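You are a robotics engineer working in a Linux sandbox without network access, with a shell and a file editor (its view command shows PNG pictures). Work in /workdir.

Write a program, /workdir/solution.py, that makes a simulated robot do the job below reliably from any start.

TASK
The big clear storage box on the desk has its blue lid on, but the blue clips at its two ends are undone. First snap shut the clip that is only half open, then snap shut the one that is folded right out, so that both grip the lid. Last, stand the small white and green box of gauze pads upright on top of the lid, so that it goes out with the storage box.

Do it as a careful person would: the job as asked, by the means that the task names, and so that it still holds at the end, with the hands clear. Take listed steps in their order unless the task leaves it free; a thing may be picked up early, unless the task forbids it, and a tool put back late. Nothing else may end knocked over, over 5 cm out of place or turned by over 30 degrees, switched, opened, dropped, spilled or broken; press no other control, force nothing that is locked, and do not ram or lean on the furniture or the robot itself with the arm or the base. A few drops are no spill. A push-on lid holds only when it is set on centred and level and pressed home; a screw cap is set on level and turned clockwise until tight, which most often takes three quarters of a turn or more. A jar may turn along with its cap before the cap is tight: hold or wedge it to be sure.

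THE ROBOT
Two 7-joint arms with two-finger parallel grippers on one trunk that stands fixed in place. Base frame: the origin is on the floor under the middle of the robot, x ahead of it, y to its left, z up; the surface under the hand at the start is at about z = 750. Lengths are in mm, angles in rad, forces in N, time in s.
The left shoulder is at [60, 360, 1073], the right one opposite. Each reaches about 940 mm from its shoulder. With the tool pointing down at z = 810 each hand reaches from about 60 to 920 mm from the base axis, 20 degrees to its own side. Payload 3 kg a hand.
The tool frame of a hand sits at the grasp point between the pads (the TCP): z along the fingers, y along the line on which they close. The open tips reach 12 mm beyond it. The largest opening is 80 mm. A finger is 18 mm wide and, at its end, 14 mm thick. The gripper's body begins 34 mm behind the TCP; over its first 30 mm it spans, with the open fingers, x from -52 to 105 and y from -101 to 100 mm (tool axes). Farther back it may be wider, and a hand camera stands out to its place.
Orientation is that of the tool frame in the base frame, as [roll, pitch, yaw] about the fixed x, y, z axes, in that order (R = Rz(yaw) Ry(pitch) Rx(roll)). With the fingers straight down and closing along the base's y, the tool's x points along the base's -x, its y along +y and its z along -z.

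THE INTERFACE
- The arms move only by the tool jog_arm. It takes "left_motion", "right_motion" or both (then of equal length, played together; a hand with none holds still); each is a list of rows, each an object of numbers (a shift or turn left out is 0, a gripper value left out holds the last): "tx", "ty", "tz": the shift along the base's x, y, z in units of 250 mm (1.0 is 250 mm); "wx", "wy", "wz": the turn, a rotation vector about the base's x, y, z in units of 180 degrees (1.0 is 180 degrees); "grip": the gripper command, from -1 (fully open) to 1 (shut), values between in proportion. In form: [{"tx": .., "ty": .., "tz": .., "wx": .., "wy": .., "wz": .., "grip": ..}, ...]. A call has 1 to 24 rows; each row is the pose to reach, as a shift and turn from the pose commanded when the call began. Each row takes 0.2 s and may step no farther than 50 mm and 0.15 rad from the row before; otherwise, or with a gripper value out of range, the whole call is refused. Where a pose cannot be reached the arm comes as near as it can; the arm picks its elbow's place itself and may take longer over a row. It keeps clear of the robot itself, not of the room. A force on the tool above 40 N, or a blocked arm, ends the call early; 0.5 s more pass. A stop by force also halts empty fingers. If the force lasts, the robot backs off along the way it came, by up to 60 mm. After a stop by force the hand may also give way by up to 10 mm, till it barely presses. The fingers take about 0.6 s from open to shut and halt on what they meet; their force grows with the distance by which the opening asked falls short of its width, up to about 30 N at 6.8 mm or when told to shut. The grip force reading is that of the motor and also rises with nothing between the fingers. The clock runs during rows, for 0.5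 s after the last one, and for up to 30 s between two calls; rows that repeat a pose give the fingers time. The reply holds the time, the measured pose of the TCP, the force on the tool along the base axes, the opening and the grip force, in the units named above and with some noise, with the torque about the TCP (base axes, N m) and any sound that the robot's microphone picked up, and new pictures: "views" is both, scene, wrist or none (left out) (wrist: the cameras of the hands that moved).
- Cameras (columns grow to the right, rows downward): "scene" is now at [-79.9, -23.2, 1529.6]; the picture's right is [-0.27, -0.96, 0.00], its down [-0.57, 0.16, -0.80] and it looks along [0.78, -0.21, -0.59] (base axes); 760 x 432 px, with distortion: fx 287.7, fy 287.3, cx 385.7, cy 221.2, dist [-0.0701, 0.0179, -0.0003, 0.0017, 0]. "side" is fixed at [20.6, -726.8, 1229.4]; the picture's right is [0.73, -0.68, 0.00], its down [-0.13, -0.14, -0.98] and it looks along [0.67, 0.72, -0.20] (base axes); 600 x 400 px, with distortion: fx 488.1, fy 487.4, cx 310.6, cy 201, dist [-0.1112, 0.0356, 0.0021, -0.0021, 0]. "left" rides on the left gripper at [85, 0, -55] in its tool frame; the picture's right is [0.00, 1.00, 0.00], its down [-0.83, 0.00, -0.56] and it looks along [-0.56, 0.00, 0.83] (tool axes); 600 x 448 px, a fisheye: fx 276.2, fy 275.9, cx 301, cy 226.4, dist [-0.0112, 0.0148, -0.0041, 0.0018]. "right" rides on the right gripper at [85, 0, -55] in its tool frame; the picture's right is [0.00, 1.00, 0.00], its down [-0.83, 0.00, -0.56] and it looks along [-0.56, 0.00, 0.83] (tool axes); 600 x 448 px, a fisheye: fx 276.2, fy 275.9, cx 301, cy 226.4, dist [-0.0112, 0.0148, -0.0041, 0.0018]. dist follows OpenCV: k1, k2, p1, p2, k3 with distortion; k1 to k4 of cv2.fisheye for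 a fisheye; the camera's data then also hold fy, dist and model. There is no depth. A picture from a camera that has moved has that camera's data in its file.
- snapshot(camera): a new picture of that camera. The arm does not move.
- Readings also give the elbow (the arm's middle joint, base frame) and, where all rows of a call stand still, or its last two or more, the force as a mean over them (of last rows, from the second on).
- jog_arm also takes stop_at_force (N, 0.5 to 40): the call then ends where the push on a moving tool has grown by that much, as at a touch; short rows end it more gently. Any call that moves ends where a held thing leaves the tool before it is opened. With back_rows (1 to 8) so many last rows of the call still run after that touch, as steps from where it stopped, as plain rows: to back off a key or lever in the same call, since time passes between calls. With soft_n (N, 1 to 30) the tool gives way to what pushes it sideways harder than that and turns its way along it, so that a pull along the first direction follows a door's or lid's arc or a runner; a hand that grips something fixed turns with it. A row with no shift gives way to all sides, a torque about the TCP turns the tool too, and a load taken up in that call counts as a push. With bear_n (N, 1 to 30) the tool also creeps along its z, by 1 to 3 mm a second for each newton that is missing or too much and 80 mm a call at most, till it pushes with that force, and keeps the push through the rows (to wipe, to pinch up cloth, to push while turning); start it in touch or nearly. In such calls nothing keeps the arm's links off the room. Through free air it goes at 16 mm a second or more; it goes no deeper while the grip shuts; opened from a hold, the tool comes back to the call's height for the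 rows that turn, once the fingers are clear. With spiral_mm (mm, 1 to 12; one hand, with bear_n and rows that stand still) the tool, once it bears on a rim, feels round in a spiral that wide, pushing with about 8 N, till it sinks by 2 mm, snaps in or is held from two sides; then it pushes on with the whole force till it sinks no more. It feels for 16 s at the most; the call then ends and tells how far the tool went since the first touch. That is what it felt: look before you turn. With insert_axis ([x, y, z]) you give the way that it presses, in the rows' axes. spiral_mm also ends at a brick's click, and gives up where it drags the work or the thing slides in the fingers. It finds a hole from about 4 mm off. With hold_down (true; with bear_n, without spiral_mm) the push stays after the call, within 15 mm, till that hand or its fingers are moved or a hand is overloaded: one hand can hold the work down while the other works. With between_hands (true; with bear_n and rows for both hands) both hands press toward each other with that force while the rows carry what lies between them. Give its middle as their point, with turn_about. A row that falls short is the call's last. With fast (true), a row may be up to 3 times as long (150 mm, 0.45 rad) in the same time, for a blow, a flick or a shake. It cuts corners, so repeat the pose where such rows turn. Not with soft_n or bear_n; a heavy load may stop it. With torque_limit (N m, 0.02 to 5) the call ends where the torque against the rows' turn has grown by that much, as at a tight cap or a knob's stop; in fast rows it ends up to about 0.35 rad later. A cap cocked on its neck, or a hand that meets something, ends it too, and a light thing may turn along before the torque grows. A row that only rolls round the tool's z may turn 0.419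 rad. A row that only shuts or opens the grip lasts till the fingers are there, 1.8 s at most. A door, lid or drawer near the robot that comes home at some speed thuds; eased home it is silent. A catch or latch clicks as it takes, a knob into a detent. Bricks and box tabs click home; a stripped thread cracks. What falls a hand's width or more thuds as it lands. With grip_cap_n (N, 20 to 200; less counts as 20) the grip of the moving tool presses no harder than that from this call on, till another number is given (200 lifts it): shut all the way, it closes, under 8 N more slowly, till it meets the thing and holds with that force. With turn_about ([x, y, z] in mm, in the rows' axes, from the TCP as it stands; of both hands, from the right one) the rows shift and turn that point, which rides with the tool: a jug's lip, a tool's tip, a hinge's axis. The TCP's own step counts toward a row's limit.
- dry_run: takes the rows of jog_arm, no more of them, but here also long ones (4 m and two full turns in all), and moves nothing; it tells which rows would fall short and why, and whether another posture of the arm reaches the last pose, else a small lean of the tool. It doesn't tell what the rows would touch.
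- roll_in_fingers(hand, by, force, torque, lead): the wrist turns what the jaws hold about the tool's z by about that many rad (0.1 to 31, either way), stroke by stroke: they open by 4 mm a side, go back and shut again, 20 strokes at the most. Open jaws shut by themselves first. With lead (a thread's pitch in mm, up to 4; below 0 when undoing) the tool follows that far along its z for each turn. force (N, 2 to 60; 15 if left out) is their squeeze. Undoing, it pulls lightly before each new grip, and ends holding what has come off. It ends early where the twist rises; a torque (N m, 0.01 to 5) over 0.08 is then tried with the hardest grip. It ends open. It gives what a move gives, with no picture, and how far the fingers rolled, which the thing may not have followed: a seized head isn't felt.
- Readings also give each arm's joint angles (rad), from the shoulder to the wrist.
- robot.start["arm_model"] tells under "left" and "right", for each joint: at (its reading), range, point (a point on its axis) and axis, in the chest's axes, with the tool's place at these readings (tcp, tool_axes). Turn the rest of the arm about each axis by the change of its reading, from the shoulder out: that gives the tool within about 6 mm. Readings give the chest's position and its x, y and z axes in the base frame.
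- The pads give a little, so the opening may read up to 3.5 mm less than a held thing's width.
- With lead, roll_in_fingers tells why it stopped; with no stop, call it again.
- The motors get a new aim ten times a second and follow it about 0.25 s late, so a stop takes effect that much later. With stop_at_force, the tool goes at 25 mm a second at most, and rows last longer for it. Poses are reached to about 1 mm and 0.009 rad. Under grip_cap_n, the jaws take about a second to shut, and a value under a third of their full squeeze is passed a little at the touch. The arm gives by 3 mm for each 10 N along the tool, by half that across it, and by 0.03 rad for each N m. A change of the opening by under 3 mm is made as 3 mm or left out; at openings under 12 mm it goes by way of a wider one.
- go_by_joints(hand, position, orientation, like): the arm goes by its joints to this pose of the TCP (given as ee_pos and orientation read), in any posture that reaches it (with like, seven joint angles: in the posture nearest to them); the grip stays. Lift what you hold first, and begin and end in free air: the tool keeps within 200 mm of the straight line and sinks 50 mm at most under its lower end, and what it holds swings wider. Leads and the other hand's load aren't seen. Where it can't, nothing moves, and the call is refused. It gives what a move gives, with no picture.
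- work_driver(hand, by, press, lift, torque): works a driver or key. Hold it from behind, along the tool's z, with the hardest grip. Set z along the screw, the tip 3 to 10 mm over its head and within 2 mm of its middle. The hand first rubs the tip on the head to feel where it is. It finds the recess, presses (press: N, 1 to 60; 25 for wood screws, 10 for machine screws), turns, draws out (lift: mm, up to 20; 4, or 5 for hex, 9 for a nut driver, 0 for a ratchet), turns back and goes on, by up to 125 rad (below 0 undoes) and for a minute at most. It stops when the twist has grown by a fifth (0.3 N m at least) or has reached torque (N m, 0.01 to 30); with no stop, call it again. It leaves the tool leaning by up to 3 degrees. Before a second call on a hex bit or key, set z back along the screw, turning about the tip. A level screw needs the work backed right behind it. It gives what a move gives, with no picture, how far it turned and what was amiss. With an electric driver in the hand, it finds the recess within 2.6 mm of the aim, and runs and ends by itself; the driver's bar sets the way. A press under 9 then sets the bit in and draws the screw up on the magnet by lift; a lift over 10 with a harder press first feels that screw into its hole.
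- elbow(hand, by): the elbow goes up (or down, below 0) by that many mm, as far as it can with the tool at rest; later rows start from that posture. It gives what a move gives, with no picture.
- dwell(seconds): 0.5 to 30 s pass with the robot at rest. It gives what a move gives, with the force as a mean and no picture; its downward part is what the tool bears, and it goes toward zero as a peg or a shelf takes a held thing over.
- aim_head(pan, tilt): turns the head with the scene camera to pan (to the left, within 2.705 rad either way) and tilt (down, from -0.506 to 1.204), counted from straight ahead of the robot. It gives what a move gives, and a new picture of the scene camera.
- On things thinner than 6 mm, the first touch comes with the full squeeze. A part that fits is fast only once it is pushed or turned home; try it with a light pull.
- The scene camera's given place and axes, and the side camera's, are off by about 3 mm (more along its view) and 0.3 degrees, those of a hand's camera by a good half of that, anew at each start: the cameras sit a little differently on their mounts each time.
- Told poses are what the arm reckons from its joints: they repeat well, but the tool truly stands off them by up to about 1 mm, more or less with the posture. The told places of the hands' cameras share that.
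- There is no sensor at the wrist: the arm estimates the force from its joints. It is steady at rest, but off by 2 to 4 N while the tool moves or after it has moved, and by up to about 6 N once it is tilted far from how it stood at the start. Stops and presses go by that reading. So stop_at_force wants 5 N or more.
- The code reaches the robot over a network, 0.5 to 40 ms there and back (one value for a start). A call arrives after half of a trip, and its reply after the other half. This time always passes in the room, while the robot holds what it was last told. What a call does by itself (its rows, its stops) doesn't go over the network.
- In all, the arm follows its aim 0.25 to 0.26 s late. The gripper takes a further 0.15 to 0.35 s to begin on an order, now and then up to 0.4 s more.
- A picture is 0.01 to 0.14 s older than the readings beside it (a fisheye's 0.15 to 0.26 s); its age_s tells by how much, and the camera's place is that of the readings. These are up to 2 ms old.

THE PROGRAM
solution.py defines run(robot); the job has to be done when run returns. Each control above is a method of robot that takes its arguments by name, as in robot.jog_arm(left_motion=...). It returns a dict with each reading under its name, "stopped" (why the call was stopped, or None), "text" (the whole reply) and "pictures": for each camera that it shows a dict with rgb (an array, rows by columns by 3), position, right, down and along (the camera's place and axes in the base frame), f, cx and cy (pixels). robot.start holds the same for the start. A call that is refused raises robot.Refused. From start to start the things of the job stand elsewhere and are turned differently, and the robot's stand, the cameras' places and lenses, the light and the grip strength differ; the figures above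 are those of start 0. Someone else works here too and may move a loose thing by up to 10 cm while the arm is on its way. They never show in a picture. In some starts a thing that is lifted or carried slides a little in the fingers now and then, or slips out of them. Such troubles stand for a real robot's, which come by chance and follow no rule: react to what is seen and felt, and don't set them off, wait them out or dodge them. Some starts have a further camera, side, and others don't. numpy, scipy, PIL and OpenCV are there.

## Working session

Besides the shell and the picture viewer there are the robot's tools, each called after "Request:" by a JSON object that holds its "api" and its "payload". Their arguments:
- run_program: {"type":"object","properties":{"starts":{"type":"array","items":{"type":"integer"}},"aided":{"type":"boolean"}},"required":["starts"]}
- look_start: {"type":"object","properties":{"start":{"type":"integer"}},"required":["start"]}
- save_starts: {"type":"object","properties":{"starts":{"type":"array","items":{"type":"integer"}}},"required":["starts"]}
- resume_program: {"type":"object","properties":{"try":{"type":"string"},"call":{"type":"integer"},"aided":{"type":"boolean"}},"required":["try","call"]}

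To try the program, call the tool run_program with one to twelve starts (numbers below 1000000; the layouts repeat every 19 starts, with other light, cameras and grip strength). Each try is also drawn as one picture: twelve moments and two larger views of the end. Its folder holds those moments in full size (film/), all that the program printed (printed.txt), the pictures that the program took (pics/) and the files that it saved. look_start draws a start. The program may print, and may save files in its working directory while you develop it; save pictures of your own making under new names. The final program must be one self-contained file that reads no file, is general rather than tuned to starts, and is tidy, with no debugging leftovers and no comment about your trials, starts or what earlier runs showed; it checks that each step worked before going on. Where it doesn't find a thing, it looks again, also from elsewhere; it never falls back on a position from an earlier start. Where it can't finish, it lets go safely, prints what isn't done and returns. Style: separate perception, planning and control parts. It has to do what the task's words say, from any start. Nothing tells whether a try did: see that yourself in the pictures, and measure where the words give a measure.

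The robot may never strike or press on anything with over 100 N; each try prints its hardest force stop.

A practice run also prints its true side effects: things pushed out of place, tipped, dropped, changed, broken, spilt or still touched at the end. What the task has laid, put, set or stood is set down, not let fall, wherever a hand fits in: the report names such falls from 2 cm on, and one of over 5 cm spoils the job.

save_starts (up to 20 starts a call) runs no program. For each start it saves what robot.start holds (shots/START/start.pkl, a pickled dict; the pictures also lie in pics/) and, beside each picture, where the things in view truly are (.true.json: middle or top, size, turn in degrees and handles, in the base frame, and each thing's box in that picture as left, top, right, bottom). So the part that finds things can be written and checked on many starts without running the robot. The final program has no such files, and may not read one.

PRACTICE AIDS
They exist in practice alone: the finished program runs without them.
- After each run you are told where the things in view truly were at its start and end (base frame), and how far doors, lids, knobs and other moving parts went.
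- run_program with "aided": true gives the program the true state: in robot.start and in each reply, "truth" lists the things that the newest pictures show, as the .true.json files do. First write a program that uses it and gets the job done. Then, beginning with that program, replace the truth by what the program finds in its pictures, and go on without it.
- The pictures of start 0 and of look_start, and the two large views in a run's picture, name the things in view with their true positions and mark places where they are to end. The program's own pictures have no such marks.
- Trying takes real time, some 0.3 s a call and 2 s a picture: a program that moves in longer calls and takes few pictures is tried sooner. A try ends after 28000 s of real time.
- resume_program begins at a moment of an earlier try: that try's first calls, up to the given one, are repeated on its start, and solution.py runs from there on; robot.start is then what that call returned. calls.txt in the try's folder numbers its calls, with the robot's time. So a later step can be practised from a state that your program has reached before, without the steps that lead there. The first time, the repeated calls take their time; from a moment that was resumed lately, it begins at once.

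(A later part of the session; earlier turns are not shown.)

Request:
{"api": "run_program", "payload": {"starts": [32,33,34,35,36,37,38,41], "aided": true}}

```text
start 32: the program ran to its end; ended at 370 s after 211 calls; force stops 2, the hardest at 40 N; side effects: gauze box tipped; gauze box was dropped, not set down; box of gauze pads was let fall 20 cm into its place; picture: runs/016_start32/film.png
truly, at the start (base frame, mm): rear box clip middle [630.0, 197.0, 927.0], turned to 42.0 degrees (shut 0.0, open 80.0); front box clip middle [630.0, -408.0, 913.0], turned to 80.0 degrees (shut 0.0, open 80.0); box of gauze pads middle [460.0, 228.0, 802.0], turned -50.0 degrees; storage box lid middle [630.0, -100.0, 940.0], turned -180.0 degrees; folded hand towel middle [630.0, -200.0, 782.0], turned -180.0 degrees; storage box middle [630.0, -100.0, 837.0], turned -180.0 degrees; folded hand towel middle [630.0, 0.0, 782.0], turned -180.0 degrees
truly, at the end (base frame, mm): rear box clip middle [630.0, 177.0, 930.0], turned to -0.0 degrees (shut 0.0, open 80.0); front box clip middle [630.0, -377.0, 930.0], turned to -0.0 degrees (shut 0.0, open 80.0); box of gauze pads middle [489.0, 194.0, 812.0], turned -58.0 degrees; storage box lid middle [630.0, -100.0, 940.0], turned -180.0 degrees; sharps bin flap middle [872.0, -564.0, 898.0], turned to 150.0 degrees (shut 0.0, open 150.0)
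truly, parts that move: rear box clip turns from 0 (shut) to 80 (open) degrees: 42 at the start, -0 to 42 on the way, -0 at the end; front box clip turns from 0 (shut) to 80 (open) degrees: 80 at the start, -0 to 80 on the way, -0 at the end; sharps bin flap turns from 0 (shut) to 150 (open) degrees: 150 at the start, 150 to 150 on the way, 150 at the end; kitchen scale tare button slides from 0 (shut) to 2 (open) mm: -0 at the start, -0 to -0 on the way, -0 at the end; sticky roll turns from 0 (shut) to 360 (open) degrees: -0 at the start, -0 to -0 on the way, -0 at the end; left mouse button slides from 0 (shut) to 1 (open) mm: -0 at the start, -0 to -0 on the way, -0 at the end
Stopped, as the gauze box was not found. Not done: stand the gauze box on the lid.

start 33: the program ran to its end; ended at 212 s after 131 calls; force stops 0; side effects: none; picture: runs/016_start33/film.png
truly, at the start (base frame, mm): rear box clip middle [523.0, 293.0, 927.0], turned to 42.0 degrees (shut 0.0, open 80.0); front box clip middle [593.0, -308.0, 913.0], turned to 80.0 degrees (shut 0.0, open 80.0); box of gauze pads middle [577.0, 450.0, 802.0], turned -95.0 degrees; storage box lid middle [557.0, -2.0, 940.0], turned -173.0 degrees; storage box middle [557.0, -2.0, 837.0], turned -173.0 degrees; folded hand towel middle [569.0, -101.0, 782.0], turned -173.0 degrees
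truly, at the end (base frame, mm): rear box clip middle [525.0, 274.0, 930.0], turned to -0.0 degrees (shut 0.0, open 80.0); front box clip middle [589.0, -277.0, 930.0], turned to -0.0 degrees (shut 0.0, open 80.0); box of gauze pads middle [563.0, -15.0, 1008.0], turned -142.0 degrees; storage box lid middle [557.0, -2.0, 940.0], turned -173.0 degrees; sharps bin flap middle [822.0, -514.0, 898.0], turned to 150.0 degrees (shut 0.0, open 150.0)
truly, parts that move: rear box clip turns from 0 (shut) to 80 (open) degrees: 42 at the start, -0 to 42 on the way, -0 at the end; front box clip turns from 0 (shut) to 80 (open) degrees: 80 at the start, -0 to 80 on the way, -0 at the end; sharps bin flap turns from 0 (shut) to 150 (open) degrees: 150 at the start, 150 to 150 on the way, 150 at the end; sticky roll turns from 0 (shut) to 360 (open) degrees: -0 at the start, -0 to -0 on the way, -0 at the end
Done: both clips are shut and the gauze box stands on the lid.

start 34: the program ran to its end; ended at 218 s after 131 calls; force stops 1, the hardest at 40 N; side effects: none; picture: runs/016_start34/film.png
truly, at the start (base frame, mm): rear box clip middle [672.0, 281.0, 927.0], turned to 42.0 degrees (shut 0.0, open 80.0); front box clip middle [629.0, -323.0, 913.0], turned to 80.0 degrees (shut 0.0, open 80.0); box of gauze pads middle [513.0, 319.0, 802.0], turned 165.0 degrees; storage box lid middle [651.0, -15.0, 940.0], turned 176.0 degrees
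truly, at the end (base frame, mm): rear box clip middle [670.0, 261.0, 930.0], turned to -0.0 degrees (shut 0.0, open 80.0); front box clip middle [632.0, -292.0, 930.0], turned to -0.0 degrees (shut 0.0, open 80.0); box of gauze pads middle [649.0, -16.0, 1008.0], turned 38.0 degrees; storage box lid middle [651.0, -16.0, 940.0], turned 176.0 degrees; sharps bin flap middle [872.0, -514.0, 898.0], turned to 150.0 degrees (shut 0.0, open 150.0)
truly, parts that move: rear box clip turns from 0 (shut) to 80 (open) degrees: 42 at the start, -0 to 42 on the way, -0 at the end; front box clip turns from 0 (shut) to 80 (open) degrees: 80 at the start, -0 to 80 on the way, -0 at the end; sharps bin flap turns from 0 (shut) to 150 (open) degrees: 150 at the start, 150 to 150 on the way, 150 at the end
Done: both clips are shut and the gauze box stands on the lid.

start 35: the program ran to its end; ended at 129 s after 93 calls; force stops 1, the hardest at 40 N; side effects: gauze box tipped; gauze box was dropped, not set down; box of gauze pads was let fall 28 cm into its place; picture: runs/016_start35/film.png
truly, at the start (base frame, mm): rear box clip middle [621.0, 267.0, 927.0], turned to 42.0 degrees (shut 0.0, open 80.0); front box clip middle [643.0, -337.0, 913.0], turned to 80.0 degrees (shut 0.0, open 80.0); box of gauze pads middle [699.0, 527.0, 802.0], turned -166.0 degrees; storage box lid middle [632.0, -29.0, 940.0], turned -178.0 degrees; storage box middle [632.0, -29.0, 837.0], turned -178.0 degrees; folded hand towel middle [636.0, -129.0, 782.0], turned -178.0 degrees
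truly, at the end (base frame, mm): rear box clip middle [622.0, 248.0, 930.0], turned to -0.0 degrees (shut 0.0, open 80.0); front box clip middle [642.0, -306.0, 930.0], turned to -0.0 degrees (shut 0.0, open 80.0); box of gauze pads middle [684.0, 268.0, 763.0], turned 179.0 degrees; storage box lid middle [632.0, -29.0, 940.0], turned -178.0 degrees
truly, parts that move: rear box clip turns from 0 (shut) to 80 (open) degrees: 42 at the start, -0 to 42 on the way, -0 at the end; front box clip turns from 0 (shut) to 80 (open) degrees: 80 at the start, -0 to 80 on the way, -0 at the end; sharps bin flap turns from 0 (shut) to 150 (open) degrees: 150 at the start, 150 to 150 on the way, 150 at the end; sticky roll turns from 0 (shut) to 360 (open) degrees: -0 at the start, -0 to -0 on the way, -0 at the end
Stopped, as the hand cannot get at the gauze box. Not done: stand the gauze box on the lid.

start 36: the program ran to its end; ended at 204 s after 126 calls; force stops 1, the hardest at 40 N; side effects: none; picture: runs/016_start36/film.png
truly, at the start (base frame, mm): rear box clip middle [507.0, 165.0, 927.0], turned to 42.0 degrees (shut 0.0, open 80.0); front box clip middle [562.0, -437.0, 913.0], turned to 80.0 degrees (shut 0.0, open 80.0); box of gauze pads middle [540.0, 450.0, 802.0], turned 144.0 degrees; storage box lid middle [534.0, -130.0, 940.0], turned -175.0 degrees; folded hand towel middle [525.0, -30.0, 782.0], turned -175.0 degrees; storage box middle [534.0, -130.0, 837.0], turned -175.0 degrees
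truly, at the end (base frame, mm): rear box clip middle [508.0, 146.0, 930.0], turned to -0.0 degrees (shut 0.0, open 80.0); front box clip middle [560.0, -406.0, 930.0], turned to -0.0 degrees (shut 0.0, open 80.0); box of gauze pads middle [530.0, -133.0, 1008.0], turned -142.0 degrees; storage box lid middle [534.0, -130.0, 940.0], turned -175.0 degrees; sharps bin flap middle [822.0, -564.0, 898.0], turned to 150.0 degrees (shut 0.0, open 150.0); folded hand towel middle [543.0, -230.0, 782.0], turned -175.0 degrees
truly, parts that move: rear box clip turns from 0 (shut) to 80 (open) degrees: 42 at the start, 0 to 42 on the way, -0 at the end; front box clip turns from 0 (shut) to 80 (open) degrees: 80 at the start, -0 to 80 on the way, -0 at the end; sharps bin flap turns from 0 (shut) to 150 (open) degrees: 150 at the start, 150 to 150 on the way, 150 at the end; kitchen scale tare button slides from 0 (shut) to 2 (open) mm: -0 at the start, -0 to -0 on the way, -0 at the end
Done: both clips are shut and the gauze box stands on the lid.

start 37: the program ran to its end; ended at 191 s after 117 calls; force stops 1, the hardest at 40 N; side effects: gauze box was dropped, not set down; picture: runs/016_start37/film.png
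truly, at the start (base frame, mm): rear box clip middle [680.0, 247.0, 927.0], turned to 42.0 degrees (shut 0.0, open 80.0); front box clip middle [680.0, -358.0, 913.0], turned to 80.0 degrees (shut 0.0, open 80.0); box of gauze pads middle [526.0, 453.0, 802.0], turned 84.0 degrees; storage box lid middle [680.0, -50.0, 940.0], turned -180.0 degrees; storage box middle [680.0, -50.0, 837.0], turned -180.0 degrees
truly, at the end (base frame, mm): rear box clip middle [680.0, 227.0, 930.0], turned to -0.0 degrees (shut 0.0, open 80.0); front box clip middle [680.0, -327.0, 930.0], turned to -0.0 degrees (shut 0.0, open 80.0); box of gauze pads middle [678.0, -52.0, 1008.0], turned 82.0 degrees; storage box lid middle [680.0, -50.0, 940.0], turned -180.0 degrees
truly, parts that move: rear box clip turns from 0 (shut) to 80 (open) degrees: 42 at the start, -0 to 42 on the way, -0 at the end; front box clip turns from 0 (shut) to 80 (open) degrees: 80 at the start, -0 to 80 on the way, -0 at the end; sharps bin flap turns from 0 (shut) to 150 (open) degrees: 150 at the start, 150 to 150 on the way, 150 at the end; kitchen scale tare button slides from 0 (shut) to 2 (open) mm: -0 at the start, -0 to -0 on the way, -0 at the end
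Done: both clips are shut and the gauze box stands on the lid.

start 38: the program ran to its end; ended at 225 s after 134 calls; force stops 0; side effects: none; picture: runs/016_start38/film.png
truly, at the start (base frame, mm): rear box clip middle [630.0, 197.0, 927.0], turned to 42.0 degrees (shut 0.0, open 80.0); front box clip middle [630.0, -408.0, 913.0], turned to 80.0 degrees (shut 0.0, open 80.0); box of gauze pads middle [445.0, 339.0, 802.0], turned -40.0 degrees; storage box lid middle [630.0, -100.0, 940.0], turned -180.0 degrees; storage box middle [630.0, -100.0, 837.0], turned -180.0 degrees; folded hand towel middle [630.0, -200.0, 782.0], turned 180.0 degrees
truly, at the end (base frame, mm): rear box clip middle [630.0, 177.0, 930.0], turned to -0.0 degrees (shut 0.0, open 80.0); front box clip middle [630.0, -377.0, 930.0], turned to -0.0 degrees (shut 0.0, open 80.0); box of gauze pads middle [628.0, -101.0, 1008.0], turned -128.0 degrees; storage box lid middle [630.0, -100.0, 940.0], turned -180.0 degrees; sharps bin flap middle [872.0, -564.0, 898.0], turned to 150.0 degrees (shut 0.0, open 150.0)
truly, parts that move: rear box clip turns from 0 (shut) to 80 (open) degrees: 42 at the start, -0 to 42 on the way, -0 at the end; front box clip turns from 0 (shut) to 80 (open) degrees: 80 at the start, -0 to 80 on the way, -0 at the end; sharps bin flap turns from 0 (shut) to 150 (open) degrees: 150 at the start, 150 to 150 on the way, 150 at the end; kitchen scale tare button slides from 0 (shut) to 2 (open) mm: -0 at the start, -0 to -0 on the way, -0 at the end
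Done: both clips are shut and the gauze box stands on the lid.

start 41: the program ran to its end; ended at 299 s after 175 calls; force stops 0; side effects: none; picture: runs/016_start41/film.png
truly, at the start (base frame, mm): rear box clip middle [529.0, 334.0, 927.0], turned to 42.0 degrees (shut 0.0, open 80.0); front box clip middle [603.0, -266.0, 913.0], turned to 80.0 degrees (shut 0.0, open 80.0); box of gauze pads middle [528.0, 503.0, 802.0], turned -64.0 degrees; storage box lid middle [565.0, 40.0, 940.0], turned -173.0 degrees; storage box middle [565.0, 40.0, 837.0], turned -173.0 degrees; folded hand towel middle [577.0, -59.0, 782.0], turned -173.0 degrees; folded hand towel middle [553.0, 139.0, 782.0], turned -173.0 degrees
truly, at the end (base frame, mm): rear box clip middle [531.0, 315.0, 930.0], turned to -0.0 degrees (shut 0.0, open 80.0); front box clip middle [599.0, -235.0, 930.0], turned to -0.0 degrees (shut 0.0, open 80.0); box of gauze pads middle [564.0, 39.0, 1008.0], turned -69.0 degrees; storage box lid middle [565.0, 40.0, 940.0], turned -173.0 degrees; sharps bin flap middle [872.0, -514.0, 898.0], turned to 150.0 degrees (shut 0.0, open 150.0)
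truly, parts that move: rear box clip turns from 0 (shut) to 80 (open) degrees: 42 at the start, -0 to 42 on the way, -0 at the end; front box clip turns from 0 (shut) to 80 (open) degrees: 80 at the start, -0 to 80 on the way, -0 at the end; sharps bin flap turns from 0 (shut) to 150 (open) degrees: 150 at the start, 150 to 150 on the way, 150 at the end
Done: both clips are shut and the gauze box stands on the lid.
```

```bash
cd /workdir && python3 tools/brief.py 016 c | grep -v "heard: thud\|truth change [0-9]* set_on" | cut -c1-260
```

```text
== 016_start32
C fo1.05/si0.76 | C fo1.61/he0.60 | left, (26, [-10, -0, 28.5], [-50, 0, -50, 0])) | 
  !!    truth dropped at [472.4, 190.3, 1071.2] [488, 195, 813] 41
 | C fo0.56/fo0.52 | 
  !!    truth free fit foot 762 (484 193 124) err [0.9, 4.3, 2] 1 [32.5, 21] 1.07
 | left, None) | 
  !! drag_clear call 83 (foot 762 (484 193 124) err [2.3, 4.6, 3] 2, ->, foot 762 (484 359 124) err [140.1, -87.8, 3] 2, [90, 60], [489, 194, 812])
 | C fo0.74/fo0.53 | C fo0.65/si0.65 | 
  !!    call 100 t 160.6 left [815, 226.8, 1102.7] [1.2, 1.2, 2.1] 79.5  [left hand out of reach, approached as far as the arm can: row 11 (row 11: the arm is stretched; short by 32.0 mm and 0.0 rad)]
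 | C fo0.64/fa0.55 | 
  !!    call 106 t 173.6 left [821.9, 456, 1099.4] [1.9, 0.9, 0.2] 79.5  [left hand out of reach, approached as far as the arm can: row 10 (row 10: the arm is stretched; short by 23.0 mm and 0.0 rad)]
  !!    call 109 t 176.0 left [815.8, 498.5, 1099.2] [1.8, 0, -0.6] 79.5  [left hand out of reach, approached as far as the arm can: row 3 (row 3: the arm is stretched; short by 42.0 mm and 0.0 rad)]
 | C si0.77/fo0.72 | 
  !!    call 112 t 183.0 left [815.8, 498.9, 1099.9] [1.5, 1.3, -0.1] 79.5  [left hand out of reach, approached as far as the arm can: row 2 (row 2: the arm is stretched; short by 39.0 mm and 0.0 rad)]
  !!    call 115 t 185.3 left [815.5, 499.5, 1100.1] [0.1, 0.9, 1.7] 79.5  [left hand out of reach, approached as far as the arm can: row 2 (row 2: the arm is stretched; short by 27.0 mm and 0.0 rad)]
 | C fo1.00/si0.76 | left, (26, [-10, 0, 44.6], [-17, -45, -52, -45])) | 
  !!    call 119 t 194.8 left [815.3, 499.6, 1102] [1.3, 1.1, 0.6] 60.0  [left hand out of reach, approached as far as the arm can: row 1 (row 1: the arm is stretched; short by 21.0 mm and 0.0 rad)]
  !! take call 119 (None, 60.0)
  !!    call 120 t 196.3 left [815.2, 499.7, 1102] [1.7, 1.1, -0.3] 80.0  [left hand out of reach, approached as far as the arm can: row 2 (row 2: the arm is stretched; short by 36.0 mm and 0.0 rad)]
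  !!    call 123 t 198.3 left [815.7, 499.8, 1101.7] [1.5, 2, -0.4] 80.0  [left hand out of reach, approached as far as the arm can: row 2 (row 2: the arm is stretched; short by 31.0 mm and 0.0 rad)]
 | C fo1.00/si0.77 | left, (26, [-10, 0, 42.2], [-17, -38, -52, -38])) | 
  !!    call 127 t 207.8 left [814.5, 499.5, 1106] [2.2, 1.8, -0.8] 62.1  [left hand out of reach, approached as far as the arm can: row 1 (row 1: the arm is stretched; short by 33.0 mm and 0.0 rad)]
  !! take call 127 (None, 62.1)
  !!    call 128 t 209.3 left [814.4, 499.7, 1105.9] [1.7, 1.7, -0.6] 80.0  [left hand out of reach, approached as far as the arm can: row 2 (row 2: the arm is stretched; short by 37.0 mm and 0.0 rad)]
  !!    call 131 t 211.5 left [814.3, 499.7, 1105.8] [1.7, 1.7, -0.6] 80.0  [left hand out of reach, approached as far as the arm can: row 2 (row 2: the arm is stretched; short by 32.0 mm and 0.0 rad)]
 | C fo1.00/si0.76 | 
  !!    call 134 t 220.8 left [815.1, 500, 1105.2] [1.7, 1.4, -0.4] 80.0  [left hand out of reach, approached as far as the arm can: row 2 (row 2: the arm is stretched; short by 36.0 mm and 0.0 rad)]
  !!    call 137 t 223.0 left [815, 499.9, 1105.3] [1.7, 1.6, -0.5] 80.0  [left hand out of reach, approached as far as the arm can: row 2 (row 2: the arm is stretched; short by 32.0 mm and 0.0 rad)]
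 | C fo0.97/si0.78 | C si0.70/si0.67 | 
  !!    call 149 t 250.3 left [816.1, 226.1, 1103.6] [2, 1.7, -0.3] 80.0  [left hand out of reach, approached as far as the arm can: row 11 (row 11: the arm is stretched; short by 43.0 mm and 0.0 rad)]
 | C si0.69/fa0.55 | 
  !!    call 155 t 263.2 left [823.9, 441.4, 1100.4] [0, 1.2, 0.8] 80.0  [left hand out of reach, approached as far as the arm can: row 10 (row 10: the arm is stretched; short by 8.0 mm and 0.0 rad)]
  !!    call 158 t 265.4 left [816.4, 497.6, 1099.2] [1, 0.2, 1.1] 80.0  [left hand out of reach, approached as far as the arm can: row 3 (row 3: the arm is stretched; short by 19.0 mm and 0.0 rad)]
 | C si0.68/si0.65 | C si0.67/he0.62 | C fa0.33/si0.31 | C fo0.39/fa0.34 | C si0.69/fa0.65 | 
  !!    call 191 t 335.1 left [784.5, 585.3, 1128.1] [1.1, 1.3, -1.4] 80.0  [left hand out of reach, approached as far as the arm can: row 5 (row 5: the arm is stretched; short by 10.0 mm and 0.0 rad)]
  !!    call 194 t 337.1 left [783.4, 587.8, 1127] [0, 0.4, -1] 80.0  [left hand out of reach, approached as far as the arm can: row 2 (row 2: the arm is stretched; short by 39.0 mm and 0.0 rad)]
 | C fo0.95/he0.85 | 
  !!    call 197 t 345.1 left [783.4, 587.7, 1127] [0, 0.4, -0.5] 80.0  [left hand out of reach, approached as far as the arm can: row 2 (row 2: the arm is stretched; short by 36.0 mm and 0.0 rad)]
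  !!    call 200 t 347.1 left [785.1, 585.7, 1125.2] [-0.6, 1.3, -0.1] 80.0  [left hand out of reach, approached as far as the arm can: row 2 (row 2: the arm is stretched; short by 38.0 mm and 0.0 rad)]
 | C fo0.94/si0.71 | C he0.50/he0.48 | 
  !!    truth free fit side 743 (408 -271 91) err [-462.8, 91.3, -33] -31 [-33.1, -1.3] 0.55

== 016_start33
C fo1.45/he0.76 | C fo1.51/he0.65 | left, (26, [0, 0, 28.5], [-95, 0, -95, 0])) | 
  !!    truth dropped at [565.8, 235.4, 1071] [622, 368, 763] 90
 | C fa1.63/fa1.15 | C fa1.71/fa1.24 | left, (72, [-10, -0, 4.9], [-72, -15, 128, 75])) | 
  !!    truth dropped at [577.5, 147.8, 1055.5] [559, 168, 968] 90
 | C si0.42/si0.42 | C fa1.78/fa1.21 | C fa1.86/fa1.28 | left, (72, [0, 0, 4.9], [31, -15, 128, 75])) | lowerTrue, dz 1.8, [[562, -15, 1008], 1]) | C fo1.55/he0.84
== 016_start34
C fo1.54/si0.70 | C fo1.47/fo0.60 | left, (26, [20, -0, 34.5], [-195, 38, 128, 38])) | 
  !!    truth dropped at [600.1, 79.1, 1077.1] [563, 81, 1008] 0
 | C fo0.60/fa0.40 | C fo0.99/he0.84 | C fo1.46/he0.74 | left, (26, [0, 0, 28.5], [23, 0, 23, 0])) | 
  !!    truth dropped at [618.1, 15.2, 1070.1] [606, -3, 968] 90
 | C fa1.67/fa1.24 | C fa1.82/fa1.29 | left, (72, [0, 0, 4.9], [112, -15, 128, 75])) | lowerTrue, dz -0.1, [[649, -16, 1008], 0]) | C fo1.43/he0.80
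== 016_start35
C fo1.50/si0.67 | C fo1.59/he0.64 | left, (26, [0, 0, 28.5], [14, 0, 14, 0])) | 
  !!    truth dropped at [666.4, 260.5, 1070.5] [684, 268, 763] 90
 | C fo0.37/si0.34 | 
  !!    truth free fit foot 759 (786 706 0) err [102.1, 438.4, 48.5] 1 [6.4, -8.9] 0.40
 | C fa1.14/fa0.80 | C fa1.27/fa0.82 | left, None)
== 016_start36
C fo1.53/he0.73 | C fo1.53/he0.61 | left, (26, [0, 0, 28.5], [-36, 0, -36, 0])) | 
  !!    truth dropped at [532.2, 11.8, 1070.1] [493, 35, 968] 90
 | C he0.44/he0.39 | C fa0.87/fo0.67 | C fa1.83/fa1.30 | left, (72, [0, 0, 4.9], [53, -15, 128, 75])) | 
  !!    truth dropped at [506.8, -29.4, 1046.2] [497, -17, 968] 90
 | C fa1.77/fa1.27 | left, (72, [0, 0, 4.9], [70, -15, 128, 75])) | lowerTrue, dz 1.4, [[530, -133, 1008], 0]) | C fo1.57/he0.84
== 016_start37
C fo1.50/fo0.68 | C fo1.46/fo0.68 | left, (26, [0, 0, 28.5], [-96, 0, -96, 0])) | 
  !!    truth dropped at [567.4, 314.6, 1070.6] [566, 324, 803] 0
 | C fo1.35/he0.84 | C fo1.31/he0.65 | left, (26, [0, 0, 28.5], [-98, 0, -98, 0])) | 
  !!    truth dropped at [579.3, 275.2, 1072.1] [566, 323, 803] 1
 | C fo1.30/he0.64 | left, (26, [0, 0, 28.5], [-98, 0, -98, 0])) | lowerTrue, dz -0.1, [[678, -52, 1008], 0]) | C fo1.40/he0.78
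== 016_start38
C fo1.33/si0.69 | C fo1.46/he0.53 | left, (26, [0, 0, 28.5], [-41, 0, -41, 0])) | 
  !!    truth dropped at [526.6, 142.5, 1071.1] [477, 234, 786] 90
 | C si1.22/si0.72 | C si1.16/si0.99 | left, (26, [0, 0, 25.2], [-71, -15, 128, 75])) | 
  !!    truth dropped at [573.5, 7.2, 1070.3] [513, -21, 991] 90
 | C fo0.63/fo0.62 | C si0.72/si0.69 | C si1.14/si0.88 | right, (26, [0, 0, 25.2], [51, -15, -128, 75])) | 
  !!    call 122 t 202.1 right [611.4, -120, 1010.4] [-1.6, -0.6, -0.9] 25.5 stopped in row 2 (right hand): the force on the tool changed b []
  !!    call 123 t 203.0 right [611.4, -120.1, 1010.4] [-0.2, -0.3, -0.8] 25.5 stopped in row 1 (right hand): the force on the tool changed b []
 | lowerTrue, dz 2.9, [[627, -100, 1008], 0]) | C fo1.49/he0.71
== 016_start41
C fo1.53/si0.94 | C fo1.58/he0.63 | left, (26, [0, 0, 28.5], [-64, 0, -64, 0])) | 
  !!    call 62 t 82.7 left [525.5, 503.3, 928.5] [-0.3, -1.1, 0.4] 0.0 stopped in row 5 (left hand): the held thing left the tool; th []
  !!    truth dropped at [525.5, 503.3, 928.5] [525, 507, 802] 0
 | C fo1.58/he0.64 | left, (26, [0, 0, 28.5], [-66, 0, -66, 0])) | 
  !!    truth dropped at [545.4, 237.6, 1070.6] [538, 315, 993] 0
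 | C he0.71/fo0.51 | C si0.94/si0.73 | 
  !!    call 97 t 149.4 right [759.8, -191.8, 1209.7] [-0.1, 1.6, 0.8] 79.9  [right hand out of reach, approached as far as the arm can: row 10 (row 10: the arm is stretched; short by 13.0 mm and 0.0 rad)]
  !!    call 100 t 151.8 right [728.5, -97.5, 1214.5] [-0.2, 0.6, -0.2] 79.9  [right hand out of reach, approached as far as the arm can: row 4 (row 4: the arm is stretched; short by 33.0 mm and 0.0 rad)]
 | C he0.57/fo0.51 | C he0.38/si0.36 | 
  !!    truth free fit head 753 (401 103 100) err [-185.1, 171.6, -187.5] -14 [16.6, -17.8] 0.50
 | C fo1.07/si0.78 | C fo1.10/si0.63 | 
  !!    truth free fit foot 941 (536 315 113) err [0.7, 2.3, 0.5] -1 [-0.6, 0] 1.40
 | left, (26, [0, 0, 28.5], [-67, 0, -67, 1])) | 
  !!    call 132 t 216.5 left [540.9, 267.7, 1072.2] [-1.4, 2.2, 2.2] 9.9 stopped in row 5 (left hand): the held thing left the tool; th []
 | C fo1.05/fo0.60 | 
  !!    truth free fit foot 940 (537 311 112) err [0, 1.5, -0.5] -0 [0, 0] 1.41
 | left, (26, [0, 0, 28.5], [-68, 0, -68, 0])) | 
  !!    call 148 t 245.6 left [540.7, 272.6, 1070.8] [1.5, 2.8, 1.4] 10.2 stopped in row 4 (left hand): the held thing left the tool; th []
 | C fo1.06/fo0.65 | 
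  !!    truth free fit foot 940 (534 311 111) err [0.1, 1.8, 0] -1 [-0.6, 0] 1.40
 | left, (26, [0, 0, 28.5], [-69, 0, -69, 1])) | lowerTrue, dz -1, [[564, 39, 1008], 0]) | C fo1.47/he0.67
```

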